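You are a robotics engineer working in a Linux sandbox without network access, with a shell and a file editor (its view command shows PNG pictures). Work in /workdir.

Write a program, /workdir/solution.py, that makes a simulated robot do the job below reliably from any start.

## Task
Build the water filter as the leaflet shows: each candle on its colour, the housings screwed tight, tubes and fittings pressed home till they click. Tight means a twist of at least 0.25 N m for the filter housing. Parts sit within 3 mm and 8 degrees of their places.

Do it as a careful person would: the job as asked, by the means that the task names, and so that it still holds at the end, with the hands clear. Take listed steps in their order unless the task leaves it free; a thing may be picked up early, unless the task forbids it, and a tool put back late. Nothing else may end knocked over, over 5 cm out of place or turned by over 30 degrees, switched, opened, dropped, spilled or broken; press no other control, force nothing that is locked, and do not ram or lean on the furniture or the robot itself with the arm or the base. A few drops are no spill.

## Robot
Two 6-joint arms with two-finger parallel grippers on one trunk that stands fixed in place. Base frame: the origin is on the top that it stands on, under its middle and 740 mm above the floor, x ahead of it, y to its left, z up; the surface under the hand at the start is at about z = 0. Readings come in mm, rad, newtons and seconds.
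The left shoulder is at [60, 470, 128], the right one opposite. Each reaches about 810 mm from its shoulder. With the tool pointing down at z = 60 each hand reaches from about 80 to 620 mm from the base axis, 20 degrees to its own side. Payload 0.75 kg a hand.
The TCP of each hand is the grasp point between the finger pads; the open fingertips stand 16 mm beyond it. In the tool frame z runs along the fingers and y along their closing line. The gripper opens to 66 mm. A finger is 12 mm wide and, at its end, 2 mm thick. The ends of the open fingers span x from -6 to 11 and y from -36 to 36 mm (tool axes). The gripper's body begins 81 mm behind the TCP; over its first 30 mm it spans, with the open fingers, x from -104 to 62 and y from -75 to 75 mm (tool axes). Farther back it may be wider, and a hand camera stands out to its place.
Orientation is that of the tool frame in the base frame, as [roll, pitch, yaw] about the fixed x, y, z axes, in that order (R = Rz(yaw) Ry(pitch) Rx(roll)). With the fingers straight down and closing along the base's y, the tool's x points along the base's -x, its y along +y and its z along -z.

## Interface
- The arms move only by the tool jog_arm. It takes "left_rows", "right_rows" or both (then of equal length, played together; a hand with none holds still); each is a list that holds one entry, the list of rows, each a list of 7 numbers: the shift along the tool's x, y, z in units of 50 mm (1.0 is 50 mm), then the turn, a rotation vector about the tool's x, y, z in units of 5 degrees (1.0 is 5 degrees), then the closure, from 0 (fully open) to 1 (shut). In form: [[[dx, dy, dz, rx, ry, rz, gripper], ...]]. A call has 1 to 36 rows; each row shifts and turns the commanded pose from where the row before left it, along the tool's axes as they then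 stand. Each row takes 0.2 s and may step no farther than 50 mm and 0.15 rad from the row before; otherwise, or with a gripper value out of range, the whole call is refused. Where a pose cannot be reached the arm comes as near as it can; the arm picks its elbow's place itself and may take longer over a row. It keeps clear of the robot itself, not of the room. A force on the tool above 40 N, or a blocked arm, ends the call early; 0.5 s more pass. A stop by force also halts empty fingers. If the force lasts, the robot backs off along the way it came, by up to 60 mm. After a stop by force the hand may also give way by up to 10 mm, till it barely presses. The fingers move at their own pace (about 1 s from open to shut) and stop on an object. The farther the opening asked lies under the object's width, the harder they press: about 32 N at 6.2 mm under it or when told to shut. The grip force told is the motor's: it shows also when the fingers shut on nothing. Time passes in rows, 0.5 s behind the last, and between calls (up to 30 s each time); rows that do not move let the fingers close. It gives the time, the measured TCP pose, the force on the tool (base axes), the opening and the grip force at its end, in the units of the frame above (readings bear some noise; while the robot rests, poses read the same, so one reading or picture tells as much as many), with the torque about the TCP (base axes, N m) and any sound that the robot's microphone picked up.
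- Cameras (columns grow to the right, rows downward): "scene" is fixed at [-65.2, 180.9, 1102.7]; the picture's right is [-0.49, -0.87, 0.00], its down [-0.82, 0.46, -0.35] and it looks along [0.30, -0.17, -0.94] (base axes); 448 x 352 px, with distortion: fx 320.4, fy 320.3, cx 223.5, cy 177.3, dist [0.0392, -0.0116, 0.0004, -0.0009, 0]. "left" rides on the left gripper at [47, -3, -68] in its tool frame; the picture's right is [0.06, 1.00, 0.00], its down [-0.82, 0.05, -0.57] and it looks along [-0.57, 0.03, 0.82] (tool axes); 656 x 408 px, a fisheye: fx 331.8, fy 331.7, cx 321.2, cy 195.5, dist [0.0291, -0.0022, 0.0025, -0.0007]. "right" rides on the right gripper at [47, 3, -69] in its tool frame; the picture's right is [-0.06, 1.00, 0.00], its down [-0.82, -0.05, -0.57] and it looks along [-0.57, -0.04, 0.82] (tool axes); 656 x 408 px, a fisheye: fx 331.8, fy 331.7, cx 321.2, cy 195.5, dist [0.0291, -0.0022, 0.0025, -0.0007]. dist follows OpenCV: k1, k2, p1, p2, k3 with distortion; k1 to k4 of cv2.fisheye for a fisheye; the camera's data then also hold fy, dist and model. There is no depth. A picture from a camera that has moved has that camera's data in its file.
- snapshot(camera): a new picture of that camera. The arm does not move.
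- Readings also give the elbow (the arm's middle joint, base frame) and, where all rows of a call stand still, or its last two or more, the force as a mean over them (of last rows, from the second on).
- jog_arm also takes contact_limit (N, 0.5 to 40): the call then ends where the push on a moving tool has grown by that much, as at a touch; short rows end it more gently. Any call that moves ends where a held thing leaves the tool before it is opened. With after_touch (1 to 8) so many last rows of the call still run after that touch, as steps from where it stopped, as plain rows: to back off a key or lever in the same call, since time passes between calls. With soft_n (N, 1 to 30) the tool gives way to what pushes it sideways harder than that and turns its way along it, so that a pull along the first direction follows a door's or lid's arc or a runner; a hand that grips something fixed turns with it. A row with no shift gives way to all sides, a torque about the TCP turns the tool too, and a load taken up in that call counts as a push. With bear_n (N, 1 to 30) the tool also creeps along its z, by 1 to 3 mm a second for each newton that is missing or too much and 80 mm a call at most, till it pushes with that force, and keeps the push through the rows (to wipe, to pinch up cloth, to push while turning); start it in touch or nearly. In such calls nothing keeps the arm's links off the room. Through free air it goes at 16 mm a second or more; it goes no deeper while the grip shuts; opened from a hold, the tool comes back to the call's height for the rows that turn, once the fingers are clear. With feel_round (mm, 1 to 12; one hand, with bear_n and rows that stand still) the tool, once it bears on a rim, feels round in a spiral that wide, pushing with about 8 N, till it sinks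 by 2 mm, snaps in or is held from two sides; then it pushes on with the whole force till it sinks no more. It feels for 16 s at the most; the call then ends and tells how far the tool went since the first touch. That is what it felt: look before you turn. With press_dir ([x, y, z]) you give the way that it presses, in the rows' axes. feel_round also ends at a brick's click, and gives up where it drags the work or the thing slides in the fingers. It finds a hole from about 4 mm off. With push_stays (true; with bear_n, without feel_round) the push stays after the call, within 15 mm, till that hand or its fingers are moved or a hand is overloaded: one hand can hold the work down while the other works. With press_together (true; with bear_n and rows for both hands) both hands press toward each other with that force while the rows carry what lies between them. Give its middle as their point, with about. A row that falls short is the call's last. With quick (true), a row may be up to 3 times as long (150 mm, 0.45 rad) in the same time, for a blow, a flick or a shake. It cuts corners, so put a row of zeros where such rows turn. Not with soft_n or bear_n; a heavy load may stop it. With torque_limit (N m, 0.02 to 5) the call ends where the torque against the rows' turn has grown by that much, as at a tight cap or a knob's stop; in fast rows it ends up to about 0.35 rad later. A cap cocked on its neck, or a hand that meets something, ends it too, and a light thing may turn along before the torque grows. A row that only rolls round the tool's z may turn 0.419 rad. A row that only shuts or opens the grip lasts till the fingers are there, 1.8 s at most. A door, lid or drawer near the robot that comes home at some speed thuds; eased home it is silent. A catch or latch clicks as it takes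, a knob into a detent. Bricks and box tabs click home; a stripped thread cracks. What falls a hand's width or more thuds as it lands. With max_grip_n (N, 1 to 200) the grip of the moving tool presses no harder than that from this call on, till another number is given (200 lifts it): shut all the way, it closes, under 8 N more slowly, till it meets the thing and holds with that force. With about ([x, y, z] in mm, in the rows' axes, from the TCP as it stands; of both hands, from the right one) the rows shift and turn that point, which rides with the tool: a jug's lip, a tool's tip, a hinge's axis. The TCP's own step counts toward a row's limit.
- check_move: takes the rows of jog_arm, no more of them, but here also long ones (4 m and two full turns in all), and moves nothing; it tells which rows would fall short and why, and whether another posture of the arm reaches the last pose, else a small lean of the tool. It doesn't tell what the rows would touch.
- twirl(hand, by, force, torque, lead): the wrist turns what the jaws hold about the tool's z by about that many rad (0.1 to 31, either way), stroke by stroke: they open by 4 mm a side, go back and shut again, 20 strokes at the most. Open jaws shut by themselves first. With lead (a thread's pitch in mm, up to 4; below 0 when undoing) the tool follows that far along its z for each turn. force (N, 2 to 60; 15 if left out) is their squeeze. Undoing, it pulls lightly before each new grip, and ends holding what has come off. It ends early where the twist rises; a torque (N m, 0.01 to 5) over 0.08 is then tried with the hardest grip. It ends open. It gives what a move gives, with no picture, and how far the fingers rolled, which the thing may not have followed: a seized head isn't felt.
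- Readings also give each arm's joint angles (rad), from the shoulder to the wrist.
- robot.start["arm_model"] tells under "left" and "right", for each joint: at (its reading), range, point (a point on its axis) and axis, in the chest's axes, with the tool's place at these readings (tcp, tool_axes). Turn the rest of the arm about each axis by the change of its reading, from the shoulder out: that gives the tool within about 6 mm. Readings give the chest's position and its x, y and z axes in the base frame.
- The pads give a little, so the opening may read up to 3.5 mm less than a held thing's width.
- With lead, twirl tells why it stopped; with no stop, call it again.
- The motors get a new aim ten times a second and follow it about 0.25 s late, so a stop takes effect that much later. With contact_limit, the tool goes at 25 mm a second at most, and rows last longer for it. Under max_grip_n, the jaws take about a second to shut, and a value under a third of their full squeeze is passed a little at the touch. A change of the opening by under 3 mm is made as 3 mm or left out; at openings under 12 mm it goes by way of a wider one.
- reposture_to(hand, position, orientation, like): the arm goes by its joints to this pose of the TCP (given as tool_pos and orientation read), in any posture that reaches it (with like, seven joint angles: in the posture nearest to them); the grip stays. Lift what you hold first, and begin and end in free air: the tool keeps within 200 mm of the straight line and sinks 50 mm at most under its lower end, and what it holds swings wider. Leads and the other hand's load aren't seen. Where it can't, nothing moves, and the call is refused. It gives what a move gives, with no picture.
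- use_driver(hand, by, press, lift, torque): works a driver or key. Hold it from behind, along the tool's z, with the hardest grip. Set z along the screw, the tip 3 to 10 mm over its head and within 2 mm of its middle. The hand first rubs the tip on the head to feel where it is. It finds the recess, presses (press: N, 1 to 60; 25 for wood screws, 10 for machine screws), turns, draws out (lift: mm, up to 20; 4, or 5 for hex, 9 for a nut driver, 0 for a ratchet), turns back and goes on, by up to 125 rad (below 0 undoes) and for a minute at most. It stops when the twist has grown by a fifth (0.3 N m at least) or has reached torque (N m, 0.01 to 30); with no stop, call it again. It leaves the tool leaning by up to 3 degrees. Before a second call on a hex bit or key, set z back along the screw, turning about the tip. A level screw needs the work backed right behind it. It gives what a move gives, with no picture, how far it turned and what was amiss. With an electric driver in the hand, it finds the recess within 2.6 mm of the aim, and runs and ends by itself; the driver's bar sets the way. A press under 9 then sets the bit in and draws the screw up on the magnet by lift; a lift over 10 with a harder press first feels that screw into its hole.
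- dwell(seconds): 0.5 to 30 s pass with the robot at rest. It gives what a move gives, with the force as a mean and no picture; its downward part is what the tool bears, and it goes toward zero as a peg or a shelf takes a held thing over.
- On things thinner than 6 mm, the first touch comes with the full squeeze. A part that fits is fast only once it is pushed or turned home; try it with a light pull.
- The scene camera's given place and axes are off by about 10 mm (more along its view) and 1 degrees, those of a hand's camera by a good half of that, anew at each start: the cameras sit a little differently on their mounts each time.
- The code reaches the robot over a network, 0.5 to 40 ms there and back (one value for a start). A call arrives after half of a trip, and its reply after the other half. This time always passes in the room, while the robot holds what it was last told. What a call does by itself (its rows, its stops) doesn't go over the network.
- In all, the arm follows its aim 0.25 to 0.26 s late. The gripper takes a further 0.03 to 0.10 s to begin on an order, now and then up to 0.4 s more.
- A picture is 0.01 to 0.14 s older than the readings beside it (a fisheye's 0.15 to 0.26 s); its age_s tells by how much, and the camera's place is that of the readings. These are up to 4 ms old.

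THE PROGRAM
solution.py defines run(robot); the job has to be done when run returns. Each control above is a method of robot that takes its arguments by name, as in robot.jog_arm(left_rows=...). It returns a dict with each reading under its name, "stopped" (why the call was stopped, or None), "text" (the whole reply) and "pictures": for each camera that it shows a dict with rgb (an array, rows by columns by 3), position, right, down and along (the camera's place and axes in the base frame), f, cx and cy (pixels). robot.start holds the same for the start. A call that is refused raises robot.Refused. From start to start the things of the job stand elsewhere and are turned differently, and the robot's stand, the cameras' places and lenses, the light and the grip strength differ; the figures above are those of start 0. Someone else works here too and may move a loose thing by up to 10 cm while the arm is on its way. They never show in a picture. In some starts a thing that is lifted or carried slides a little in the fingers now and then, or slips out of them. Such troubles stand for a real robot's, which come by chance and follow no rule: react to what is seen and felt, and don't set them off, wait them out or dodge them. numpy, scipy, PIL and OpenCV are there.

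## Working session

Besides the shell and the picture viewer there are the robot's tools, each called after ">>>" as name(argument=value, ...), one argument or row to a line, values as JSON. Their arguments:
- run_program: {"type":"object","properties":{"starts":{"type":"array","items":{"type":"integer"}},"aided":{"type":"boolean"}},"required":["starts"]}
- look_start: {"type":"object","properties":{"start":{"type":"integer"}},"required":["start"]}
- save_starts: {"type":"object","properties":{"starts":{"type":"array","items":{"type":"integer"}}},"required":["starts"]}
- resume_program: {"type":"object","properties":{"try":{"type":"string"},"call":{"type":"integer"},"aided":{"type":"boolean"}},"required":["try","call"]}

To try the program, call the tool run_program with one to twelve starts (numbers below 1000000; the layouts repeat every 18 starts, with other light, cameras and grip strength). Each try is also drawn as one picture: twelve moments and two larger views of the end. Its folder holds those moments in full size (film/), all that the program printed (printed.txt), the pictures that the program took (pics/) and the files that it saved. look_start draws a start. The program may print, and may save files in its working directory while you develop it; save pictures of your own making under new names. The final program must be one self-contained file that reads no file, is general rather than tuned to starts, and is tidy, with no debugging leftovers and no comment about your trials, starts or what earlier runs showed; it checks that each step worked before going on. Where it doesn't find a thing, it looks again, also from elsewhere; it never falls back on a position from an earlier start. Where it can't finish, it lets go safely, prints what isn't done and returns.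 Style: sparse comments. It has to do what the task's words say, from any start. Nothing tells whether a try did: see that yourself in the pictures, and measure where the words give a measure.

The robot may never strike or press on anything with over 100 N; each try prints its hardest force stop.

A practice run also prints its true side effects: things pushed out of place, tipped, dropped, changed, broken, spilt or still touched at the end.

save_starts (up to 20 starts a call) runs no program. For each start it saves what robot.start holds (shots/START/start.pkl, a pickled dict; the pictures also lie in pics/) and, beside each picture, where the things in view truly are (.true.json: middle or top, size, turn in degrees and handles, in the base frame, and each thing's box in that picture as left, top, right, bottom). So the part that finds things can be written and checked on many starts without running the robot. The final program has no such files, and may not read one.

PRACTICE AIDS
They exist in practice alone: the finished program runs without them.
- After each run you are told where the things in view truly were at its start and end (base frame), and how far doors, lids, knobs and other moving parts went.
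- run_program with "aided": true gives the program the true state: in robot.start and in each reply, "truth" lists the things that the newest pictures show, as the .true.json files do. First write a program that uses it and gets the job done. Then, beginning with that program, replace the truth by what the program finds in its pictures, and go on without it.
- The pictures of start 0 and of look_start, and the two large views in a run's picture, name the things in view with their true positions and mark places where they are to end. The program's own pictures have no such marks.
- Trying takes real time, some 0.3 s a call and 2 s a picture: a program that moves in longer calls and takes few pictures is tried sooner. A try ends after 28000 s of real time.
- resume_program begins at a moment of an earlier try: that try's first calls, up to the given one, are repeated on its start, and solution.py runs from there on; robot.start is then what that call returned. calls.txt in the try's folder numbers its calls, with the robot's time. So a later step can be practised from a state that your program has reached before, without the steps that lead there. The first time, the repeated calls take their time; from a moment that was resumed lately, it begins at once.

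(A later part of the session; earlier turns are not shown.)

```bash
cd /workdir && sed -n 441,871p src/f_job.py
```

```text
        self.see_hold(arm, arm.look())
        off = inv(seat) @ part.T
        log(' seen', dg(off), nt(self, part, seat))
        return off[2, 3] < height and np.hypot(*off[:2, 3]) < 6.5 and tilt_of(off) < 12

    def sink(self, arm, part, seat):
        """Lowers the held part onto its socket, and feels for the opening if it lands on the rim."""
        socket = SOCKETS[part.sort]
        entry, inside = socket.entry, socket.entry - socket.sure
        for level in (entry - 3.5, max(entry - 8, 3)):
            arm.move(seat @ shift(z=level) @ inv(part.hold), stride=3)
            log(' in', dg(inv(seat) @ arm.tool @ part.hold), arm.force)
            if not inside < self.height(arm, seat) < level + 1.5:
                break
        for force in (9, 12) if part.sort == 'bung' else ():
            if self.height(arm, seat) > inside:
                arm.bear(-force * UP, part.hold[:3, 3])
                log(' borne', dg(inv(seat) @ arm.tool @ part.hold), arm.force)
        if self.height(arm, seat) > inside and part.sort != 'bung':
            arm.push(5, bear_n=5, feel_round=4, press_dir=[float(v) for v in -arm.tool[2, :3]])
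            log(' felt', dg(inv(seat) @ arm.tool @ part.hold), arm.force)

    def enter(self, arm, part):
        """Brings the held part into its socket."""
        socket = SOCKETS[part.sort]
        self.carry(arm)
        for nudge in [np.eye(4)] * 2 + around(1.5, 3):
            seat = self.hover(arm, part.place, socket.entry + 8, socket.aside)
            if any(socket.aside):
                arm.reach(seat @ shift(z=socket.entry + 8) @ inv(part.hold), stride=8)
            arm.settle(seat @ nudge @ shift(z=socket.entry + 2.5) @ inv(part.hold), part.hold[:3, 3], .7, 1.2)
            log(' over', self.robot.n, dg(inv(seat) @ arm.tool @ part.hold), nt(self, part, seat))
            arm.heard = ''
            self.sink(arm, part, seat @ nudge)
            if self.is_in(arm, part, seat, socket.entry - socket.sure + .5):
                return seat
            arm.move(shift(z=socket.entry + 8 - self.height(arm, seat)) @ arm.tool, stride=5)
        raise Trouble('the %s does not go in' % part.name)

    def press(self, arm, part, seat):
        """Presses the held part straight down, ever harder, till it clicks or is home."""
        clicks = SOCKETS[part.sort].clicks
        while self.height(arm, seat) > 4:
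            before = self.height(arm, seat)
            arm.move(seat @ shift(z=max(before - 7, 1.5)) @ inv(part.hold), stride=3.5)
            log(' down', dg(inv(seat) @ arm.tool @ part.hold), arm.force)
            if self.height(arm, seat) > before - 2.5:
                break
        for force in (12, 16, 20, 24, 28, 31, 34, 36):
            arm.bear(-force * UP, part.hold[:3, 3])
            height = self.height(arm, seat)
            log(' press', force, dg(inv(seat) @ arm.tool @ part.hold), arm.force, arm.heard, nt(self, part, seat))
            home = 'snap' in arm.heard and force >= 20 if clicks else force >= 24 and height < .8
            if home or height < (-9 if part.sort == 'spout' else -3.5):
                break
        arm.bear(-2 * UP, part.hold[:3, 3])
        if clicks and not self.is_in(arm, part, seat, 8):
            raise Trouble('the %s has missed its socket' % part.name)

    def hook(self, arm, part):
        """Hooks the ring's far side over its boss and draws it snug, so that it falls home when let go."""
        grip = unit(apply(inv(part.hold), [3.75, 0, 13]) * [1, 1, 0])
        dip = pose(p=26 * grip) @ pose(rot(np.radians(8) * np.cross(grip, UP))) @ pose(p=-26 * grip)
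        travel(self.room, arm, shift(z=44) @ self.room.head @ part.place @ dip @ inv(part.hold), part)
        seat = self.hover(arm, part.place @ dip, 32) @ inv(dip)
        level = DISC + 2.2 - part.place[2, 3] - apply(inv(part.hold), [(-1.2, 0, 15), (8.7, 0, 15)])[:, 2].min()
        for slack, height, within in ((3, 7, 1.), (3, 0, 1.5), (-1, 0, .6)):
            arm.settle(seat @ pose(p=(level + height) * UP - slack * grip) @ dip @ inv(part.hold), part.hold[:3, 3], within, 1., 5)
            log(' hook', self.robot.n, dg(inv(seat) @ arm.tool @ part.hold), grip, arm.force)
        self.check_hold(arm)

    def cover(self, arm, part):
        """Lowers a housing over its candle onto the thread."""
        travel(self.room, arm, shift(z=112) @ self.room.head @ part.place @ inv(part.hold), part)
        seat = self.hover(arm, part.place, 106, SOCKETS['housing'].aside)
        arm.reach(seat @ shift(z=104) @ inv(part.hold), stride=15)
        arm.settle(seat @ shift(z=97) @ inv(part.hold), part.hold[:3, 3], 1.5, 3)
        arm.reach(*(seat @ shift(z=height) @ inv(part.hold) for height in (75, 45)), stride=8)
        seat = self.hover(arm, part.place, 20)
        arm.settle(seat @ shift(z=13.7) @ inv(part.hold), part.hold[:3, 3], .6, 2)
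        log(' over', self.robot.n, dg(inv(seat) @ arm.tool @ part.hold), arm.force)
        arm.move(seat @ shift(z=5.7) @ inv(part.hold), stride=3, wait=1)
        log(' in', dg(inv(seat) @ arm.tool @ part.hold), arm.force)
        if (inv(seat) @ arm.tool @ part.hold)[2, 3] > 12.7:
            raise Trouble('the housing does not get down to its thread')
        return seat

    def screw(self, arm, seat):
        """Turns a housing down stroke by stroke: briskly at first, slowly near the end of its thread."""
        heading = heading_to(arm, seat[:3, 3])
        turned, stroke, brisk = 0., 2.4, 2 * np.pi * TURNS - .9
        arm.reach(hand_at(apply(seat, [0, 0, 90]), np.degrees(np.arctan2(-arm.tool[0, 1], arm.tool[1, 1]))))
        while turned < 2 * np.pi * (TURNS + 1):
            start = hand_at(apply(seat, [0, 0, 82.7 + PITCH * max(TURNS - turned / 2 / np.pi, 0)]), heading + np.degrees(stroke / 2))
            arm.reach(start)
            arm.settle(start, (0, 0, 0), 1, 3, 3)
            if abs(arm.grip(0, max_grip_n=200) - HOLDS['housing'].width) > 4:
                raise Trouble('the housing is not in the fingers')
            first, stopped = arm.q[5], None
            quick = np.clip(brisk - turned, 0, stroke)
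            for angle, step in ((quick, .3), (stroke - quick, .035)):
                n = int(np.ceil(angle / step))
                if n and not stopped:
                    row = [0., 0., float(PITCH * angle / n / 2 / np.pi / 50), 0., 0., float(np.degrees(angle / n) / 5), 1.]
                    stopped = arm.jog([row] * n, torque_limit=.2)['stopped']
            turned += arm.q[5] - first
            log(' turn', self.robot.n, round(np.degrees(turned)), dg(inv(start) @ arm.tool), arm.force, arm.torque, nt(self, 'housing', seat))
            if stopped:
                for _ in range(12):
                    arm.jog([[0., 0., 0., 0., 0., .15, 1.]] + arm.still(3))
                    log('   tight', dg(inv(start) @ arm.tool), arm.torque, nt(self, 'housing', seat))
                    if arm.torque[2] > TIGHT:
                        arm.grip(OPEN)
                        return
            arm.grip(OPEN)
        self.reseat(arm, seat, heading)
        raise Trouble('the housing does not come tight')

    def reseat(self, arm, seat, heading):
        """A housing that spins freely has missed its thread: lifts it a little and sets it down again."""
        T = hand_at(apply(seat, [0, 0, 80]), heading)
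        arm.reach(T)
        arm.settle(T, (0, 0, 0), 1, 2, 4)
        arm.grip(0)
        arm.move(shift(z=15) @ T, stride=3)
        arm.settle(shift(z=15) @ T, (0, 0, 80), .7, 6, 4)
        arm.move(shift(z=6) @ T, stride=2, wait=1)
        log(' reseated', dg(inv(T) @ arm.tool), arm.force, nt(self, 'housing', seat))
        arm.grip(OPEN)

    def let_go(self, arm):
        part = self.loads[arm]
        part.T, part.hold, self.loads[arm] = arm.tool @ part.hold, None, None
        arm.grip(min(max(arm.width, part.width) + 12, OPEN))

    def inspect(self, arm, part, leeway=0.):
        """Draws back and tells whether a part is home: by its click, or else by how it looks."""
        room, socket = self.room, SOCKETS[part.sort]
        arm.back_off(80 if part.sort == 'spout' else 40)
        part.T = room.head @ part.place
        if socket.clicks and 'snap' in arm.heard:
            log(' AFTER snap', self.robot.n, nt(self, part, part.T))
            return True
        if part.sort == 'ring':
            arm.move(pose(p=(part.T - arm.tool)[:3, 3] * [1, 1, 0]) @ arm.tool)
        arm.grip(OPEN)
        picture = arm.look()
        head = self.see_head(picture, part)
        screens = room.screens(part) + (list(posts_at(head, HEAD_POSTS)) if part.sort == 'ring' else [])
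        nudges = [shift(z=6), shift(z=12), *around(4)]
        found = refine(picture.behind(screens), part.kind.model, head @ part.place, spread(3, 4), nudges=nudges, enough=.5)
        off = inv(head @ part.place) @ found.T
        log(' AFTER', part.sort, self.robot.n, dg(off), found.hits, found.tried, nt(self, part, found.T), arm.heard)
        if part.sort == 'housing':
            room.move_head(head)
        part.T = room.head @ part.place @ off
        there = found.hits > .35 * found.tried and np.hypot(*off[:2, 3]) < 4
        part.fitted = there or part.sort == 'housing'
        part.lost = not part.fitted
        height, tilt = {'ring': (1.7, 4), 'bung': (1., 6)}.get(part.sort, (2., 6))
        return there and off[2, 3] < height + leeway and tilt_of(off) < tilt and not socket.clicks

    def poise(self, arm, part, poses):
        """Brings the shut fingers over the best of some poses; returns that pose as seen from there."""
        posts, hand = self.room.posts(part), hand_points(0)
        T = min(poses, key=lambda T: (tilt_of(T @ DOWN) / 5) ** 2 + cost(self.room, arm, [T, shift(z=25) @ T], hand, posts))
        arm.closure = .5
        travel(self.room, arm, shift(z=25) @ T)
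        T = inv(self.room.head) @ T
        T = self.see_head(arm.look(), part) @ T
        arm.grip(0, max_grip_n=200)
        return T

    def tamp(self, arm, part):
        """Presses a part that stands too high home with the fingertips."""
        socket, seat = SOCKETS[part.sort], self.room.head @ part.place
        top = apply(seat, socket.top)
        T = self.poise(arm, part, [hand_at(top, yaw_of(seat) + yaw, lean) @ shift(-3.75, 0, -15)
                                   for yaw in HOLDS[part.sort].yaws for lean in (0, 10, 20)])
        arm.settle(pose(p=apply(part.T, socket.top) - top + 4 * UP) @ T, within=.7)
        arm.move(T, stride=3)
        foot = apply(inv(T), seat[:3, 3])
        for force in (10, 17, 24, 30, 34, 36) if socket.clicks else (10, 17, 24, 30):
            if 'snap' not in arm.heard and arm.tool[2, 3] > T[2, 3] - 4:
                arm.bear(force * unit(seat[:3, 3] - top), foot)
                log(' tamp', force, dg(inv(T) @ arm.tool), arm.force, arm.heard, nt(self, part, seat))
        arm.bear(-2 * UP, foot)

    def nudge(self, arm, part):
        """Strokes the high side of a ring that hangs askew outward and down over its boss."""
        out, middle = -unit(part.T[:3, 2] * [1, 1, 0]), (self.room.head @ part.place)[:3, 3] * [1, 1, 0]
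        heading = np.degrees(np.arctan2(out[1], out[0]))
        T = self.poise(arm, part, [hand_at(middle + 22.5 * out + 55 * UP, heading + back + yaw) @ shift(edge, 0, -15)
                                   for back, edge in ((0, -8.7), (180, 1.2)) for yaw in (0, 25, -25)])
        arm.settle(T, within=.7, height=1.5)
        sunk = 8.5
        for outward in (1, 2.7, 3.5):
            arm.move(pose(p=outward * out - max(min(sunk + 1.5, 11.5), sunk) * UP) @ T, stride=3)
            sunk = T[2, 3] - arm.tool[2, 3]
            log(' nudge', dg(inv(T) @ arm.tool), arm.force, nt(self, part, T))
        if sunk > 9.3:
            arm.bear(0 * UP, [3.75, 0, 15])
            arm.settle(pose(p=2.8 * out - 7.5 * UP) @ T, within=.7, height=1.5, tries=4)
            arm.move(pose(p=3.8 * out - 17 * UP) @ T, stride=3)
            log(' nudge', dg(inv(T) @ arm.tool), arm.force, nt(self, part, T))

    def fetch(self, arm, part, place):
        """Gets a part into the hand, fit to go to its place; tells whether that needs no further step."""
        if part.lost:
            if part.hold is not None:
                self.lay_down(arm, part)
            if not (part.sort == 'spout' and self.spout_stands(arm, part, place)):
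                self.find_fallen(arm, part, place)
            return False
        if part.sort == 'spout' and not part.fallen:
            self.present_spout(part, place)
        elif not part.fallen:
            self.find(arm, part)
        part.lost = part.fallen or len(part.tried) > 1 + (part.sort == 'spout')
        way = direct = self.plan(arm, part, seats(part, place))
        if part.fallen and direct.effort > 60 + 50 * part.relays:
            relay = self.plan(arm, part, self.rests(arm, part), True)
            log(' relay?', direct.effort, relay.effort)
            way = relay if relay.effort < direct.effort + 10 else direct
        self.take(arm, part, way)
        part.lost = way is not direct
        return way is direct

    def attempt(self, arm, part, place):
        """One step toward fitting a part, from wherever it is now; tells whether it is home."""
        part.fitted &= part.sort != 'spout'
        if part.fitted and part.sort != 'housing':
            (self.nudge if part.sort == 'ring' else self.tamp)(arm, part)
            home = self.inspect(arm, part, .9 * (part.sort != 'ring'))
            part.fitted &= home or not SOCKETS[part.sort].clicks
            return home
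        if (part.lost or part.hold is None and not part.fitted) and not self.fetch(arm, part, place):
            return False
        seat = self.room.head @ place
        if part.sort == 'ring':
            self.hook(arm, part)
        elif part.sort != 'housing':
            seat = self.enter(arm, part)
            if not faces_right(part, inv(place) @ part.place):
                self.let_go(arm)
                part.lost = True
                self.recover(arm)
                return False
            self.press(arm, part, seat)
        elif not part.fitted:
            seat = self.cover(arm, part)
        else:
            arm.closure = 0.
            travel(self.room, arm, hand_at(apply(seat, [0, 0, 135]), heading_to(arm, seat[:3, 3])))
        if not part.fitted:
            self.let_go(arm)
            part.fitted, part.fallen, part.model = True, False, None
        if part.sort == 'housing':
            self.screw(arm, seat)
        return self.inspect(arm, part)

    def recover(self, arm):
        """Gets the hand out of the work after a mishap."""
        part = self.loads[arm]
        if part:
            arm.jog(arm.still(3))
            part.mishaps += 1
            part.lost |= part.mishaps > 1
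            if not self.holds(arm):
                part.T, part.hold, self.loads[arm] = arm.tool @ part.hold, None, None
                part.lost |= np.linalg.norm((part.T - part.source)[:3, 3]) > 8
        if not self.loads[arm] and arm.tool[2, 3] < 150:
            arm.grip(min(arm.width + 10, OPEN))
            arm.back_off(30)
        if arm.tool[2, 3] < 215:
            arm.move(raised(arm, arm.tool, min(arm.tool[2, 3] + 110, 225)), stride=15)

    def put_back(self, arm):
        """Returns a held part to where it was taken from, or else lays it on the table."""
        part = self.loads[arm]
        if not part:
            return
        home, draw = part.source @ inv(part.hold), HOLDS[part.sort].draw
        way = route(self.room, arm, shift(z=draw + 15) @ home, part)
        if part.fallen or way is None or arm.joints_for(home) is None:
            return self.lay_down(arm, part)
        follow(arm, way)
        arm.settle(shift(z=draw) @ home, part.hold[:3, 3])
        arm.move(home, stride=4, contact_limit=25)
        self.let_go(arm)
        self.recover(arm)

    def persist(self, step, failure, tries=5):
        """Repeats a step till it tells that it has worked."""
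        for _ in range(tries):
            try:
                if self.room.head_lost:
                    self.find_head_again(self.busy)
                if step():
                    return
            except (Trouble, self.robot.Refused):
                log(' TROUBLE', self.robot.n, sys.exc_info()[1])
                with suppress(Trouble):
                    self.recover(self.busy)
        raise Trouble(failure)

    def choose_arm(self, part, place):
        either = part.lost or part.fallen if part.sort == 'spout' else part.sort in IN_TRAY
        arms = [self.left, self.right] if either else [self.right]
        arms = [arm for arm in arms if self.loads[arm] is (None if part.hold is None else part)]
        if len(arms) > 1 and part.T is not None:
            arms.sort(key=lambda arm: arm is not self.busy if part.fitted else np.linalg.norm(part.T[:3, 3] - arm.points[1]))
            if not (part.fitted or part.lost):
                arms.sort(key=lambda arm: self.plan(arm, part, seats(part, place)).effort)
        self.use(arms[0])
        return arms[0]

    def install(self, name, place):
        parts = [part for part in self.room.parts if part.name == name and not part.done]
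        if name != 'bung':
            parts.sort(key=lambda part: np.inf if part.T is None else np.linalg.norm(part.T[:3, 3] - self.right.points[1]))
        part, self.right.heard, self.left.heard = parts[0], '', ''
        log('=====', part.name, self.robot.n, self.robot.t)
        self.persist(lambda: self.attempt(self.choose_arm(part, place), part, place), 'the %s could not be fitted' % name, 32)
        part.done = True

    def clear_way(self, name, place):
        if name == 'bung' and place[1, 3] > 0:
            self.persist(self.free_bungs, 'the bungs cannot be reached')
        if name == 'elbow':
            self.persist(self.fetch_spout, 'the spout cannot be taken', 20)

    def free_bungs(self):
        """Slides the strip of bungs out of the corner beside the plinth; it is slid back with the last of them."""
        arm, parts = self.right, self.room.parts
        bungs = [part for part in parts if part.name == 'bung']
        places = seats(bungs[0], shift(z=SOCKETS['bung'].level))
        log('===== slide', self.robot.n)
        self.use(arm)
        for bung in bungs:
            if bung.T is None:
                self.find(arm, bung)
        bungs.sort(key=lambda bung: bung.T[0, 3])
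        parts[:] = bungs + [part for part in parts if part not in bungs]
        self.find(arm, bungs[1])
        stands, way, efforts = [bung.T for bung in bungs], unit((bungs[2].T - bungs[0].T)[:3, 3] * [1, 1, 0]), {}
        for distance in range(0, 121, 20):
            for bung, T in zip(bungs, stands):
                bung.T = pose(p=distance * way) @ T
            efforts[distance] = self.plan(arm, bungs[0], places).effort + distance / 8 + 8 * (distance > 0)
            if efforts[distance] < 20 + distance / 8:
                break
        for bung, T in zip(bungs, stands):
            bung.T = T
        slide = pose(p=min(efforts, key=efforts.get) * way)
        log(' efforts', efforts)
        if slide[:3, 3].any():
            bungs[2].slide = slide
            self.grasp(arm, bungs[2], self.plan(arm, bungs[2], places))
            self.let_go(arm)
            bungs[2].slide = inv(slide)
            for bung in bungs[:2]:
                bung.T = slide @ bung.T
        return True

    def fetch_spout(self):
        """The spout stands in the way of the elbow, so it is taken up before its turn."""
        spout, place = self.room.parts[-1], dict(STEPS)['spout']
        log('===== fetch spout', self.robot.n)
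        if (spout.lost or spout.hold is None) and not self.fetch(self.choose_arm(spout, place), spout, place):
            return False
        self.use(self.left)
        return True

    def present_spout(self, spout, place):
        """The left hand turns the spout in its tray, so that the right hand can take it the way round that it needs."""
        left, right = self.left, self.right
        self.use(right if spout.moved and spout.T[1, 3] < 0 else left)
        if spout.moved:
            self.see_spout(self.busy, spout)
        else:
            self.find(left, next(part for part in self.room.parts if part.name == 'elbow'))
        stand, toward, efforts = spout.T, unit((right.points[1] - spout.T[:3, 3]) * [1, 1, 0]), {}

        def turned(T, angle, distance):
            return upright(T[:3, 3] + distance * toward, angle) @ pose(T[:3, :3])

        for angle, distance in product((0, 25, 45, 65), (0, 15, 30)) if stand[1, 3] > 0 else [(0, 0)]:
            spout.T = turned(stand, angle, distance)
            efforts[angle, distance] = self.plan(right, spout, [(0, place)]).effort + angle / 15 + distance / 3 + 3 * (angle + distance > 0)
        spout.T = stand
        for change in np.array(sorted(efforts, key=efforts.get)):
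            log(' turn spout', *change)
            if not change.any():
                break
            way = self.plan(left, spout, [(0, inv(self.room.head) @ turned(stand, *change))])
            if way.hold:
                self.use(left)
                self.grasp(left, spout, way)
                left.reach(*(shift(z=2) @ turned(spout.T, *share * change) @ inv(spout.hold) for share in np.linspace(0, 1, 15)))
                left.reach(shift(z=-2) @ left.tool)
                self.check_hold(left)
                self.let_go(left)
                left.back_off(80)
                self.see_spout(left, spout)
                break
        self.use(right)

    def finish(self):
        """Puts back whatever is still held and takes both hands clear of the work."""
        for arm in sorted(self.loads, key=lambda arm: arm is not self.busy):
            for step in (self.recover, self.put_back, self.park):
                try:
                    step(arm)
                except (Trouble, self.robot.Refused) as trouble:
                    print('While clearing away:', trouble)


def run(robot):
    job, left_to_do = Job(robot), list(STEPS)
    try:
        job.persist(job.prepare, 'the work place cannot be made out', 3)
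        while left_to_do:
            job.clear_way(*left_to_do[0])
            job.install(*left_to_do[0])
            left_to_do.pop(0)
        print('The water filter is built.')
    except (Trouble, robot.Refused) as trouble:
        print('Stopped: %s. Not fitted: %s.' % (trouble, ', '.join(name for name, _ in left_to_do)))
    if job.room.head is not None:
        job.finish()
```

```bash
cd /workdir && cat src/e_room.py
```

```text
# ---------------------------------------------------------------- the work place

def posts_at(T, posts):
    posts = np.array(posts, float)
    feet, tops = apply(T, posts[:, [0, 1, 3]]), apply(T, posts[:, [0, 1, 4]])
    return np.c_[(feet + tops)[:, :2] / 2, posts[:, 2], np.sort([feet[:, 2], tops[:, 2]], 0).T]


class Part:
    def __init__(self, name):
        self.name, self.sort, self.kind = name, name.split()[-1], KINDS[name]
        self.T = self.hold = self.width = self.source = self.place = None
        self.moved = self.lost = self.fallen = self.fitted = self.done = False
        self.slide, self.model, self.tried, self.relays, self.mishaps = np.eye(4), None, [], 0, 0

    def posts(self, T=None):
        return posts_at(self.T if T is None else T, self.kind.posts)

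    def points(self):
        return np.concatenate([circle([x, y, z], r, 8 if r > 10 else 3, None).points for x, y, r, *ends in self.kind.posts for z in ends])

    def middle(self, T):
        return pose(p=apply(T, self.points()).mean(0))

    def lowest(self, T):
        posts = self.posts(T)
        return (posts[:, 3] - posts[:, 2] * np.sin(np.radians(tilt_of(T)))).min()

    def lies(self, T):
        """Notes where the part has come to lie; a round one is given the frame whose y axis is level."""
        if self.sort == 'candle' and tilt_of(T) > 100:
            T = T @ shift(z=75) @ turn('y', 180)
        if self.sort not in FLAT and tilt_of(T) > 8:
            T = upright(T[:3, 3], np.degrees(np.arctan2(T[1, 2], T[0, 2]))) @ turn('y', tilt_of(T))
        self.T, self.lost, self.fallen = T, False, True
        self.model = FALLEN[self.name].model if tilt_of(T) > 20 else None

    def see_turn(self, picture):
        if self.sort == 'gauge' and self.model is None:
            self.T = read_dial(picture, self.T)


def block(xs, ys, zs):
    return np.array(np.meshgrid(*(np.linspace(a, b, int(abs(b - a) / 22) + 2) for a, b in (xs, ys, zs)))).reshape(3, -1).T


BODY = np.concatenate([block((-20, 20), (-77, 77), (-75, -105)), block((-38, 30), (-17, 17), (-87, -135)),
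                       block((45, 62), (-10, 10), (-68, -97)), block((-30, 30), (-30, 30), (-160, -225))[::2],
                       apply(shift(-98, 0, -95) @ turn('y', 27), block((0, 40), (-26, 26), (0, -34)))])


def hand_points(width):
    points = []
    for z in (15, 5, -8, -22, -38, -55, -72):
        back, front = np.interp(z, (-72, -55, 15), (-20, -28, -1.2)), np.interp(z, (-72, -55, -38, 15), (20, 30, 20, 8.7))
        faces = np.interp(z, (-55, 15), (6.5, 0)), np.interp(z, (-55, -38, 15), (28, 25, 2))
        points += [(x, side * (width / 2 + y), z) for x in np.linspace(back, front, 3) for y in faces for side in (-1, 1)]
    return np.r_[points, BODY]


CELL, CLUTTER = 4, 22.
CELLS = np.stack(np.meshgrid(np.arange(-40, 720, CELL), np.arange(-720, 400, CELL), 0., indexing='ij'), -1)[:, :, 0]


class Room:
    """What is known of the things on the table."""

    def __init__(self, arms):
        self.parts = [Part(name) for name, kind in KINDS.items() for _ in range(kind.count)]
        self.fixed = [(0, 0, 55, 0, 100), (0, 0, 28, 0, 600)] + [(*arm.points[0, :2], 60, 0, 150) for arm in arms]
        self.wall = self.leaflet = self.head = None
        self.rack_yaw = self.tray_yaw = 0.
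        self.head_lost = False
        self.ground = np.full(CELLS.shape[:2], PLATE)
        for arm in arms:
            arm.elbow_room = partial(self.elbow_room, arm)

    def standing(self, without):
        return [part for part in self.parts if part.T is not None and part.hold is None and not part.lost and part is not without]

    def posts(self, without=None):
        return np.concatenate([self.fixed, posts_at(self.head, HEAD_POSTS), *(part.posts() for part in self.standing(without))])

    def screens(self, without=None):
        """The fitted parts, as posts that hide what lies behind them."""
        return [post + ([0, 0, -2.5, 0, -11] if part.name == 'housing' else [0, 0, 1, 0, 0])
                for part in self.parts if part.fitted and part.name != 'ring' and part is not without for post in part.posts()]

    def assembly(self, eye):
        """The edges of the head and of the housings that are tight on it."""
        housings = [placed(bowl_model, part.place) for part in self.parts if part.done and part.name == 'housing']
        return head_model(eye) + [edge for model in housings for edge in model(eye)]

    def move_head(self, T):
        T = upright(T[:3, 3] * [1, 1, 0], yaw_of(T))
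        for part in self.parts:
            if part.fitted:
                part.T = T @ inv(self.head) @ part.T
        self.head = T

    def gaps(self, points, posts):
        across = np.hypot(points[:, :1] - posts[:, 0], points[:, 1:2] - posts[:, 1]) - posts[:, 2]
        over = np.maximum(posts[:, 3] - points[:, 2:], points[:, 2:] - posts[:, 4])
        gaps = (np.hypot(across.clip(0), over.clip(0)) + np.maximum(across, over).clip(None, 0)).min(1)
        if self.wall is not None:
            gaps = np.minimum(gaps, 4 - apply(inv(self.wall), points)[:, 0])
        if self.leaflet is not None:
            x, y, z = apply(inv(self.leaflet[0] @ turn('y', 26)), points).T
            gaps = np.minimum(gaps, np.max([-x, np.abs(y) - self.leaflet[1], z - 295], 0))
        return gaps

    def on_plate(self, points, margin=0.):
        x, y, _ = apply(inv(self.head), points).T
        return (np.abs(x + 25.3) < 65 + margin) & (np.abs(y) < 170 + margin)

    def map_ground(self, pictures, colour='wood'):
        """Notes where the table is bare, or shows only this colour."""
        cells, seen, bare = CELLS.reshape(-1, 3), False, False
        for picture in pictures:
            local = apply(inv(picture.camera), CELLS)
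            colours, shown = picture.sample(picture.project(local)), picture.shows(local.reshape(-1, 3)).reshape(self.ground.shape)
            seen, bare = seen | shown, bare | shown & (np.maximum(tint(colours, 'wood'), tint(colours, colour)) > .3)
        bare = cv2.medianBlur(np.uint8(bare), 5) > 0
        self.ground[seen] = np.where(bare, 0, CLUTTER)[seen]
        self.ground.flat[self.on_plate(cells) | (self.gaps(cells, np.array(self.fixed)) < 0)] = PLATE

    def bare_spots(self):
        """Some spots of bare table, each with the room round it."""
        room = CELL * cv2.distanceTransform(np.uint8(self.ground == 0), cv2.DIST_L2, 3)
        room = np.minimum(room, 50 + room / 10) - np.abs(CELLS - np.clip(CELLS, (100, -480, 0), (450, 150, 0))).sum(2)
        for _ in range(7):
            spot = CELLS.reshape(-1, 3)[room.argmax()]
            yield spot, room.max()
            room[np.linalg.norm(CELLS - spot, axis=2) < 80] = -np.inf

    def spare(self, T, hand, posts, low=False):
        """The least room that the hand has at T, less a margin that grows toward the wrist. Low poses go by the mapped ground."""
        points, ground = apply(T, hand), np.where(hand[:, 2] < -45, 35, -np.inf)
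        if low:
            cells = np.clip(np.round((points - CELLS[0, 0])[:, :2] / CELL), 0, np.subtract(self.ground.shape, 1)).astype(int)
            ground = np.where(hand[:, 2] < 0, self.ground[tuple(cells.T)] - 3, -np.inf)
        return (np.minimum(self.gaps(points, posts), points[:, 2] - ground) - np.interp(hand[:, 2], (-90, 15), (8, 1.5))).min()

    def elbow_room(self, arm, q):
        return (self.gaps(arm.bones(q), np.array(self.fixed[:2])) - np.repeat([20, 45], [2, 5])).min()

    def update(self, picture):
        """Takes over the places of the loose parts that a picture shows, and returns these parts."""
        picture, sightings, seen = picture.behind(self.screens()), [], []
        loose = [part for part in self.parts if not (part.fitted or part.fallen) and part.hold is None and part.kind.mark]
        for name, kind in {part.name: part.kind for part in loose}.items():
            for T in candidates(picture, kind):
                found = refine(picture, kind.model, T, spread((8, 8, 2), (.5, .5, 10)), (6, 3, 2), kind.nudges, .8)
                whole = sum(len(edge.points) for edge in kind.model(apply(inv(found.T), picture.camera[:3, 3])))
                if found.hits > .55 * whole and apart(found.T, picture.camera) < 340:
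                    sightings.append((found.hits / whole, name, found.T))
        sightings.sort(key=lambda s: -s[0])
        sightings = [s for k, s in enumerate(sightings)
                     if all(apart(s[2], t[2]) > (44 if s[1] == t[1] == 'tube' else 24) for t in sightings[:k])]
        for limit in (30, 140, np.inf):
            for sighting in list(sightings):
                distances = {part: 150 if part.T is None else apart(part.T, sighting[2]) for part in loose
                             if part.name == sighting[1] and part not in seen}
                part = min(distances, key=distances.get, default=None)
                if part and distances[part] < min(limit, 151):
                    part.T = sighting[2]
                    seen.append(part)
                    sightings = [s for s in sightings if s is not sighting]
        rings = [part.T for part in seen if part.name == 'ring']
        if len(rings) > 1:
            self.rack_yaw = np.degrees(np.arctan2(*(rings[0] - rings[1])[1::-1, 3]))
        for T in rings:
            T[:] = upright(T[:3, 3], self.rack_yaw)
        self.read_tray(picture, seen)
        return seen

    def confirm(self, picture, part):
        """Whether a part that was let go of is still about where it was left."""
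        model = spout_model if part.name == 'spout' else part.kind.model
        nudges = [turn('z', yaw) for yaw in (8, -8, 16, -16, 24, -24)] + around(5)
        found = refine(picture.behind(self.screens(part)), model, part.T, spread((5, 5, 2), (2, 2, 10)), (8, 5, 3, 2), nudges, .6)
        log(' confirm', picture.n, dg(inv(part.T) @ found.T), found.hits, found.tried)
        if found.hits > max(.55 * found.tried, 25):
            part.T = found.T
            return True
        return False

    def blinds(self, part):
        """All that is known to stand about, as posts that may hide a part."""
        others = [other.posts() + [0, 0, 1.5, 0, 0] for other in self.standing(part)]
        return np.concatenate([self.fixed, posts_at(self.head, PLATE_POSTS), *others])

    def may_lie(self, part, spot):
        ours = spot[1] < 230 or part.sort in IN_TRAY
        return ours and self.gaps(spot[None], np.array(self.fixed))[0] > -10

    def spout_candidates(self, picture):
        """Poses in which the spout, flat or propped up, covers those thin bright streaks that nothing known explains."""
        colours, seen, spots = picture.behind(np.add(self.screens(), [0, 0, 7, 0, 0])).plan_view(PLATE, 270)
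        spots, eye, middle, guesses = spots.reshape(-1, 3), picture.camera[:3, 3], shift(0, -20, -80), []
        ground = eye + (spots - eye) * eye[2] / (eye[2] - PLATE)
        plain = (self.on_plate(spots, 9) == self.on_plate(spots, -9)) & (self.gaps(ground, np.array(self.fixed)) > 10)
        streaks = (cv2.morphologyEx(colours.min(2), cv2.MORPH_TOPHAT, np.ones((6, 6))) > .1) & (colours.min(2) > .33)
        streaks = (cv2.dilate(np.float32(streaks), np.ones((3, 3))) - .45) * (seen & plain.reshape(seen.shape))
        for level, yaw, face in product((6, 28, 50), range(0, 360, 4), (90, -90)):
            T, shape, scale = turn('z', yaw) @ turn('y', face), np.zeros((121, 121)), np.clip((eye[2] - level) / (eye[2] - PLATE), .8, 2)
            shape[tuple(np.round(apply(T @ middle, SPOUT)[:, 1::-1] / 2 / scale + 60).astype(int).T)] = 1
            score = cv2.filter2D(streaks, -1, shape / shape.sum(), borderType=cv2.BORDER_CONSTANT)
            guesses.append((score.max(), pose(p=eye + scale * (spots[score.argmax()] - eye)) @ T))
        poses = [T for score, T in sorted(guesses, key=lambda guess: -guess[0])[:40] if score > .3]
        poses = [T for k, T in enumerate(poses) if all(np.abs(apply((T - U) @ middle, SPOUT)).max() > 25 for U in poses[:k])]
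        return [T @ turn('y', tilt) @ turn('z', roll) @ middle for T in poses[:3] for tilt, roll in ((0, 0), *product((15, -15), repeat=2))]

    def sight_fallen(self, picture, part):
        """The likely poses of a fallen part in a picture, the best one first."""
        fallen, picture = FALLEN[part.name], picture.behind(self.blinds(part))
        guesses = self.spout_candidates(picture) if part.sort == 'spout' else [
            T for kind in (part.kind, *fallen.backs) for T in candidates(picture, kind)[:2]]
        guesses = [T for T in [part.T, *guesses] if T is not None and self.may_lie(part, T[:3, 3])]
        blobs = sorted((blob for blob in picture.blobs(fallen.colour, 60, PLATE) if len(blob) < 15000), key=len, reverse=True)
        for tilt in fallen.tilts:
            height = -part.lowest(turn('y', tilt) @ shift(z=-fallen.middle))
            spots = [(picture.on_level(blob.mean(0), ground + height), ground) for blob in blobs for ground in (0, PLATE)]
            spots = [spot for spot, ground in spots if self.on_plate(spot, ground - 10) == (ground > 0) and self.may_lie(part, spot)]
            guesses += fallen_candidates(picture, fallen, tilt, [spot for spot in spots if apart(pose(p=spot), picture.camera) < 300][:6])
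        fits = [refine(picture, fallen.model, T, spread(10, 12), (8, 5, 3, 2)) for T in guesses]
        others = [other.middle(other.T) for other in self.standing(part) if other.name == part.name]
        fits = [found for found in fits if merit(found) > 12 and all(apart(part.middle(found.T), other) > 16 for other in others)]
        return sorted(fits, key=merit, reverse=True)

    def at_rest(self, part, T):
        """The pose nearest to T in which a part lies still on the table or on the head."""
        axis, rests = (T[:3, 0], (0, 180)) if part.sort in FLAT else (T[:3, 2], FALLEN[part.name].rests)
        middle, change = part.middle(T), min(np.radians(rests) - np.arccos(axis[2].clip(-1, 1)), key=abs)
        T = middle @ pose(rot(change * unit(np.cross(UP, axis)))) @ inv(middle) @ T
        return shift(z=PLATE * self.on_plate(middle[:3, 3]) - part.lowest(T)) @ T

    def pin_down(self, pictures, part):
        """The pose of a fallen part that agrees best with several pictures; one in which it lies still counts for more."""
        model, guesses, probes, fits = FALLEN[part.name].model, [], [(0, 0, 0), (0, 0, 25), (0, 25 * (part.sort in FLAT), 0)], []
        for found in sorted((found for picture in pictures for found in self.sight_fallen(picture, part)), key=merit, reverse=True):
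            if all(np.abs(apply(found.T, probes) - apply(T, probes)).max() > 6 for T in guesses):
                guesses.append(found.T)
        pictures = [picture.behind(self.blinds(part)) for picture in pictures]

        def fitted(T, sigma):
            local = inv(part.middle(T)) @ T
            views = [(picture, picture.camera, placed(model, local)) for picture in pictures]
            T = fit(views, part.middle(T), sigma, (14, 8, 5, 4)).T
            return Fit(T @ local, *np.sum([fit([view], T, spread(1, .01), (5, 3, 2))[1:] for view in views], 0))

        for T in guesses[:20]:
            free = fitted(T, spread(10, 15))
            still = fitted(self.at_rest(part, free.T), spread((8, 8, .3), (.05, .05, 15)))
            fits += [(merit(free) + 6 * min(part.lowest(free.T) + 2, 0), free), (merit(still) + .2 * still.hits, still)]
        return max(fits, key=lambda scored: scored[0])[1]

    def read_tray(self, picture, seen):
        """The gauge and the elbow tell how their tray is turned, and where in it the spout stands."""
        gauge, elbow, spout = (next(part for part in self.parts if part.name == name) for name in ('gauge', 'elbow', 'spout'))
        if gauge in seen and elbow in seen and abs(apart(gauge.T, elbow.T) - 60.4) < 6:
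            self.tray_yaw = np.degrees(np.arctan2(*(elbow.T - gauge.T)[1::-1, 3])) + 53.4
        elif elbow in seen and abs(yaw_of(turn('z', -self.tray_yaw) @ elbow.T)) > 7:
            self.tray_yaw = yaw_of(elbow.T)
        if gauge in seen:
            gauge.see_turn(picture)
        for part, offset in ((elbow, (51, -.8)), (gauge, (87, -49.3))):
            if part in seen and not spout.moved:
                spout.T = upright(part.T[:3, 3] * [1, 1, 0], self.tray_yaw) @ shift(*offset) @ spout.kind.rest


def apart(A, B):
    return np.linalg.norm(A[:2, 3] - B[:2, 3])


def strain(arm, T):
    """How awkward a pose is for an arm."""
    stretch = np.linalg.norm(T[:3, 3] - 200 * T[:3, 2] - arm.points[1])
    q = arm.joints_for(T) if stretch < 600 else None
    if q is None or arm.elbow_room(q) < 0 or q[4] < .4:
        return np.inf
    wrist, *sides = np.linalg.norm((apply(T, [(0, 0, -200), (0, 57, -49), (0, 0, -49), (0, -57, -49)]) - arm.points[1])[:, :2], axis=1)
    excess = np.maximum([(stretch - 500) / 30, (170 - wrist) / 30, (150 - min(sides)) / 7, (.7 - abs(q[4])) / .1], 0)
    return np.sum(excess ** 2) + (q[5] / 1.2) ** 2 + q[3] ** 2


def cost(room, arm, poses, hand, posts, bound=np.inf, low=False):
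    total = 0.
    for T in poses:
        spare = room.spare(T, hand, posts, low)
        total += ((max(14 - spare, 0) / 6) ** 2 + 30 * max(-spare, 0)) / len(poses)
    for T in poses:
        total += strain(arm, T) / len(poses) if total < bound else 0
    if total < bound and T[2, 3] < 160 and strain(arm, raised(arm, T, 160)) == np.inf:
        total += 50
    return total


def raised(arm, T, level):
    """T brought up to a level, and toward the shoulder or nearer to upright if it has to be."""
    T = shift(z=max(level - T[2, 3], 0)) @ T
    inward = unit((arm.points[1] - T[:3, 3] + 200 * T[:3, 2]) * [1, 1, 0])
    for _ in range(20):
        if np.linalg.norm(T[:3, 3] - 200 * T[:3, 2] - arm.points[1]) > 599.9:
            T = pose(p=5 * inward) @ T
    leaning = (pose(rot(share * np.cross(T[:3, 2], -UP)) @ T[:3, :3], T[:3, 3]) for share in (0, .2, .4, .7, 1))
    return next((U for U in leaning if arm.joints_for(U) is not None), T)


def straight(arm, first, last):
    """Joint goals that carry the tool along a straight line; None if it cannot go there."""
    A, B = arm.true_pose(first), arm.true_pose(last)
    steps = int(np.abs(last - first).max() / .12 + apart(A, B) / 50) + 2
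    way = [arm.joints_for(pose(arm.true_pose(q)[:3, :3], p))
           for q, p in zip(np.linspace(first, last, steps), np.linspace(A[:3, 3], B[:3, 3], steps))]
    return None if any(q is None for q in way) or np.abs(np.diff(way, axis=0)).max() > .4 else way


def crossings(arm, start, goal):
    """Ways from above one pose to above another: the direct ones from low to high, then those round by the middle of the table."""
    for detour, level in [*product([None], range(60, 361, 30)), *product((60, 120), (180, 240, 300))]:
        corners = [raised(arm, start, level), raised(arm, goal, level)]
        if detour:
            corners[1:1] = [raised(arm, pose(p=detour * unit(([330, -200, 0] - T[:3, 3]) * [2, 1, 0])) @ T, level) for T in corners]
        if apart(corners[0], start) > 12:
            corners[:0] = [raised(arm, start, height) for height in np.linspace(start[2, 3], level, 4)[1:-1]]
        corners = [arm.joints_for(T) for T in corners]
        if any(q is None for q in corners):
            continue
        legs = list(zip(corners, corners[1:]))
        yield [q for a, b in legs for q in np.linspace(a, b, int(np.abs((b - a) * [2.5, 2, 2, 1, 1, 1]).max() / .12) + 2)]
        lines = [straight(arm, a, b) for a, b in legs]
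        if all(lines):
            yield sum(lines, [])


def leg(arm, first, last):
    """The joints on the way from one joint goal to the next."""
    A, B = arm.chain(first)[0], arm.chain(last)[0]
    way = [(A @ from_vec(share * to_vec(inv(A) @ B)), first + share * (last - first)) for share in (.2, .4, .6, .8)]
    return [q for q in (arm.solve(*step) for step in way) if q is not None]


def route(room, arm, goal, part=None):
    """Joint goals up, over and down to a pose, on the first way that is clear for the hand and what it holds; and the stride for it."""
    last, best = None if goal is None else arm.joints_for(goal), (-12, None)
    if last is None:
        return None
    posts, hand, start = room.posts(part), hand_points(max(arm.width, OPEN * (1 - arm.closure))), arm.tool
    load = apply(part.hold, part.points()) if part else hand[:12]
    floor = 45 if all(other.fitted for other in room.parts if other.name == 'housing') else 100
    ends, cramped = [min(room.spare(T, hand, posts), 0) for T in (start, goal)], min(arm.elbow_room(arm.q) + 3, 0)

    def spare(T):
        away = min(apart(T, start), apart(T, goal), 40)
        wanted = min(10, *(end + .1 * np.linalg.norm(T[:3, 3] - E[:3, 3]) * (away > 5) for end, E in zip(ends, (start, goal))))
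        below = min(room.gaps(apply(T, load), posts).min(), apply(T, load)[:, 2].min() - floor) - .4 * away if away > 5 else np.inf
        return min(room.spare(T, hand, posts) - wanted, below)

    for over in crossings(arm, start, goal):
        least = np.inf
        for q in over:
            least = min(least, spare(arm.true_pose(q))) if least > best[0] else least
        if least > best[0] + 1:
            legs = leg(arm, arm.q, over[0]) + leg(arm, over[-1], last)
            least = min(least, *(spare(arm.true_pose(q)) for q in legs), *(2 * (arm.elbow_room(q) - cramped) for q in over + legs))
        if least > best[0] + 1:
            best = least, ([*over[:-1:2], over[-1], last], 45. if least > -1 else 12.)
        if best[0] > -1:
            break
    if best[0] < -1: log(' tight way', best[0], noway(room, arm, goal, part))  #dev
    return best[1]


def follow(arm, way):
    if way is None:
        raise Trouble('there is no clear way for the %s arm' % arm.side)
    goals, stride = way
    if arm.drive([q for q, before in zip(goals, [arm.q] + goals) if np.abs(q - before).max() > 1e-4] or goals[-1:], stride, wait=1):
        raise Trouble('the %s arm was stopped on its way' % arm.side)


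def travel(room, arm, goal, part=None):
    follow(arm, route(room, arm, goal, part))


def vantage(room, arm, spot, height=275, best_lean=0, unlike=(), sought=None):
    """A good pose from which to look down on a spot, well apart from where some pictures were taken."""
    hand, posts, best = hand_points(OPEN), room.posts(), (np.inf, None)
    target, screens = circle([*spot[:2], 8 + PLATE * room.on_plate([*spot[:2], 0])], 12, 6, None).points, room.blinds(sought)
    for lean in (0, 15, 30, -15):
        for yaw in range(-180, 180, 20):
            T = hand_at([*spot[:2], 0], yaw, lean)
            sight = T[:3, :3] @ [-.33, 0, 1]
            T[:3, 3] += sight * height / sight[2] - T[:3, :3] @ arm.mount[:3, 3]
            score = ((lean - best_lean) / 15) ** 2 + sum((max(200 - apart(T @ arm.mount, p.camera), 0) / 50) ** 2 for p in unlike)
            score += 20 * np.mean(~in_sight((T @ arm.mount)[:3, 3], target, screens)) if sought else 0
            score += cost(room, arm, [T], hand, posts, best[0] - score)
            if score < best[0]:
                best = score, T
    return best[1] if best[0] < 70 else None
```

```bash
cd /workdir && cat exp.py exp_drop.py exp_spout.py; cat dev.py; cat rs.py; cat sq.py; cat sy.py; cat fin.py
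```

```text
def run(robot):
    J=begin(robot); t0=time.time()
    def guard(f,*a):
        try: f(*a)
        except Exception as e:
            log('FAILED',f.__name__,a[:1],e if isinstance(e,Trouble) else traceback.format_exc())
            try:
                arm=J.busy; J.recover(arm); J.put_back(arm)
            except Exception:
                log(traceback.format_exc())
                if J.loads[arm]: J.let_go(arm)
            return True
    ps=J.persist
    def persist(step,f,n=5):
        n0=J.robot.n
        def limited():
            if J.robot.n>n0+380: raise RuntimeError('too long')
            return step()
        try: ps(limited,f,n)
        except RuntimeError: raise Trouble(f)
    J.persist=persist
    n=sum(p.done for p in J.room.parts)
    for k,(name,place) in enumerate(STEPS):
        if k<n or J.robot.n>2300: continue
        guard(J.clear_way,name,place)
        if guard(J.install,name,place):
            p=max((p for p in J.room.parts if p.name==name and not p.done),key=lambda p:len(p.tried)+p.lost); p.done=True
            if name=='housing' and not p.fitted: J.room.parts.remove(p)
        checkpoint(J)
    guard(J.finish); log('END',J.robot.n,J.robot.t); pickle.dump(CALLS,open('calls.pkl','wb'))
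import random
_travel=travel; DROPPED=set(); SHARE=.5
def travel(room,arm,goal,part=None):
    if part is None or part in DROPPED or sys._getframe(1).f_code.co_name not in('hook','carry','cover'): return _travel(room,arm,goal,part)
    DROPPED.add(part)
    if part.name not in FALLEN or random.random()>CHANCE.get(part.sort,0): return _travel(room,arm,goal,part)
    jog=arm.jog
    def cut(rows,**o):
        k=random.randint(1,max(len(rows)-2,1)); return jog(rows[:k]+[r[:6]+[max(0.,1-(part.width+14)/66)] for r in rows[k:k+3]]+[[0.]*6+[max(0.,1-(part.width+14)/66)]]*2,**o)
    arm.jog=cut
    try: _travel(room,arm,goal,part)
    except Trouble: pass
    finally: del arm.jog
    arm.slack=np.zeros(6); log(' FORCED DROP',arm.robot.n,(arm.tool@part.hold)[:3,3]); arm.grip(0)
    raise Trouble('dropped')
CHANCE=dict(ring=.3,candle=.4,bung=.4,housing=.4,tube=.5,gauge=.7,elbow=.7,knob=.8)
CHANCE=dict(spout=1,gauge=.4)


CALLS=[]
import sys, pickle, traceback, time
np.set_printoptions(precision=2, suppress=True, linewidth=200)
_log = open('log.txt', 'w')
def log(*a, **k):
    print(*a, file=_log, **k); _log.flush()
def dg(T):
    x = to_vec(T); return np.r_[x[:3], np.degrees(x[3:])]
class Spy:
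    def __init__(s, robot, n=0):
        s._r = robot; s.n = n; s.start = robot.start; s.Refused = robot.Refused; s.truth = None; s.t = 0
    def __getattr__(s, name):
        f = getattr(s._r, name)
        def call(**kw):
            r = f(**kw); s.n += 1; s.truth = r.get('truth') or s.truth; s.t = r.get('t', s.t)
            if name=='jog_arm': CALLS.append((s.n,sys._getframe(2).f_code.co_name,sys._getframe(3).f_code.co_name,kw,{k:v for k,v in r.items() if k=='t' or k=='stopped' or k.startswith(list(kw)[0][:4])}))
            extra = [l for l in r['text'].split('\n') if not l.startswith(('left', 'right', 'chest', 't:', 'taken', 'stops so far', 'stopped in', 'hardest press'))]
            if extra or r.get('stopped'): log('   #%d t=%.0f' % (s.n, s.t), name, (r.get('stopped') or '').split('; the comm')[0], extra)
            return r
        return call
_look = Arm.look
PICS = []
def _dlook(self, *a, **k):
    p = _look(self, *a, **k)
    n = self.robot.n
    pickle.dump(dict(data=p.data, tool=p.tool, mount=p.mount, width=p.width, q=p.q, side=self.side, truth=self.robot.truth), open('p%04d.pkl' % n, 'wb'))
    p.n = n
    return p
Arm.look = _dlook
STATE = None
def save_state(J):
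    arms = {a.side: {k: getattr(a, k) for k in ('offsets', 'base', 'slack', 'mount', 'closure', 'axes', 'points', 'zero', 'limits', 'home', 'side', 'cast')} for a in (J.right, J.left)}
    room = {k: v for k, v in vars(J.room).items() if k != 'parts'}
    parts = [{k: v for k, v in vars(p).items() if k not in ('kind', 'model')} for p in J.room.parts]
    pickle.dump((J.robot.n, arms, room, parts), open('s%04d.pkl' % J.robot.n, 'wb')); log('STATE', J.robot.n); pickle.dump(CALLS,open('calls.pkl','wb'))
def checkpoint(J):
    J.right.jog(J.right.still(1)); save_state(J)
def begin(robot):
    if STATE is None:
        J = Job(Spy(robot)); J.prepare(); checkpoint(J); return J
    import base64
    n, arms, room, parts = pickle.loads(base64.b64decode(STATE)); robot = Spy(robot, n)
    init = Arm.__init__
    def restore(a, robot, side):
        a.robot = robot; a.heard = ''; vars(a).update(arms[side]); a.read(robot.start)
    Arm.__init__ = restore; J = Job(robot); Arm.__init__ = init
    vars(J.room).update(room)
    for p, d in zip(J.room.parts, parts): vars(p).update(d); p.kind = KINDS[p.name]
    J.loads[J.right] = next((p for p in J.room.parts if p.hold is not None), None); J.busy = J.left if J.left.tool[1, 3] < 350 else J.right
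    return J
TN={'cream candle':'sediment','black candle':'carbon','green candle':'mineral'}
def nt(J,name,T):
    name=getattr(name,'name',name); name=TN.get(name,name)
    ts=[t for t in J.robot.truth or [] if name in t['name']]
    if ts:
        t=min(ts,key=lambda t:np.linalg.norm(np.array(t['centre'][:2])-T[:2,3])); return 'TRUE %s z%s tilt %s yaw %s'%(t['centre'][:2],t['foot_top_z'],t['tilt'],t['yaw'])
    return ''
def noway(room,arm,goal,part):
    pickle.dump((arm.side,arm.q,arm.width,goal,part and (part.name,part.hold),room.posts(part)),open('w%04d.pkl'%arm.robot.n,'wb')); return arm.robot.n
import sys,glob,re
for d in sorted(glob.glob('runs/%s*'%sys.argv[1]),key=lambda d:int(d.split('start')[1])):
    L=open(d+'/log.txt').read(); out=[]
    for sec in L.split('===== ')[1:]:
        name=re.match(r'[a-z ]+',sec)[0].strip(); n=re.search(r'\d+',sec)[0]
        tr=re.findall(r'TROUBLE (\d+) (.*)',sec); fl='FAILED' in sec
        x={k:sec.count(' '+k+' ') for k in ('over','felt','nudge','AFTER')}
        bits=[]
        if x['over']>1: bits.append('over%d'%x['over'])
        if x['AFTER']>1: bits.append('go%d'%x['AFTER'])
        bits+=['%s:%s'%(a,b.replace('the ','').replace(name,'')[:22]) for a,b in tr]
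        if 'left the tool' in sec: bits.append('DROP')
        if fl: bits.append('**FAILED**')
        if 'Traceback' in sec: bits.append('TRACEBACK')
        if bits: out.append('%s@%s[%s]'%(name.split()[-1],n,' '.join(bits)))
    print(d.split('start')[1],' '.join(out))
import sys,re,glob
for d in sorted(glob.glob('runs/%s*'%sys.argv[1])):
    L=open(d+'/log.txt').read(); i=L.index('===== fetch spout'); out=[]
    for l in L[i:].split('\n'):
        w=l.split()
        if not w: continue
        if w[0]=='=====':
            if w[1]!='fetch': out.append('\n   =%s@%s'%(w[1],w[2]))
        elif w[0]=='FORCED': out.append('DROP')
        elif w[0]=='lies':
            m=re.match(r' lies (\d+) \[(.*?)\] (\S+) (\S+) (\d+) (\d+)',l); out.append('lies%s(%s t%.0f z%.0f %.2f)'%(m[1],','.join('%.0f'%float(x) for x in m[2].split()),float(m[3]),float(m[4]),int(m[5])/max(int(m[6]),1)))
        elif w[0]=='plan': out.append(w[1][0].upper()+w[2])
        elif w[0]=='lay': out.append('lay')
        elif w[0]=='TROUBLE' and w[2]!='dropped': out.append('!%s:%s'%(w[1],' '.join(w[-3:])))
        elif w[0]=='AFTER': out.append('AFTER '+w[1])
        elif w[0]=='FAILED': out.append('FAILED')
        elif w[0].startswith('#') and ('force' in l or 'block' in l or 'contact' in l): out.append('STOP')
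    o=[]
    for x in out:
        if not(o and x==o[-1]=='STOP'): o.append(x)
    print(d[-3:],*o[:int(sys.argv[2])])
import sys,glob,re,pickle,numpy as np
for pat in sys.argv[1:]:
  out=[]
  for d in sorted(glob.glob('runs/%s_start*'%pat)):
    L=open(d+'/log.txt').read(); m=re.search(r'===== spout.*?AFTER snap (\d+)(.*?)\n',L,re.S)
    if not m: out.append(d.split('start')[1]+':-'); continue
    n=int(m[1]); T={}
    for f in sorted(glob.glob(d+'/p[0-9]*.pkl')):
        k=int(f[-8:-4])
        if k>n-120:
            for t in pickle.load(open(f,'rb'))['truth'] or []:
                if k>n-8 or 'spout' not in t['name']: T[t['name']]=t
    h=[T[k]['centre'] for k in ('sediment candle','mineral candle')]; hy=np.degrees(np.arctan2(h[1][1]-h[0][1],h[1][0]-h[0][0]))
    s=T.get('filter spout'); y=re.search(r'yaw (\S+)',m[2])
    out.append(d.split('start')[1]+':'+('%.0f'%(s['yaw']-hy) if s else '%.0f'%(float(y[1])-hy) if y else '?'))
  print(pat,*out)
from idx import *
import sys
MID={'ring':32,'candle':81.5,'bung':119.5,'housing':84,'tube':57,'gauge':51,'elbow':51}
for run in sorted({k[0] for k in IDX if k[0].startswith(sys.argv[1])}):
    last={}
    for k in sorted(k for k in IDX if k[0]==run):
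        for t in IDX[k]['truth']:
            s=next((s for s in ('bung','ring','candle','housing','tube','gauge','elbow') if s in t['name']),None)
            if s and abs(np.mean(t['foot_top_z'])-MID[s])<9:
                key=next((q for q in last if q[0]==s and np.hypot(q[1]-t['centre'][0],q[2]-t['centre'][1])<30),(s,*t['centre'][:2])); last[key]=(k[1],t)
    print(run[9:],len(last),' '.join('%s@%d dz%.1f t%d'%(q[0],n,np.mean(t['foot_top_z'])-MID[q[0]],t['tilt']) for q,(n,t) in last.items() if abs(np.mean(t['foot_top_z'])-MID[q[0]])>1 or 3<t['tilt']<177))
```

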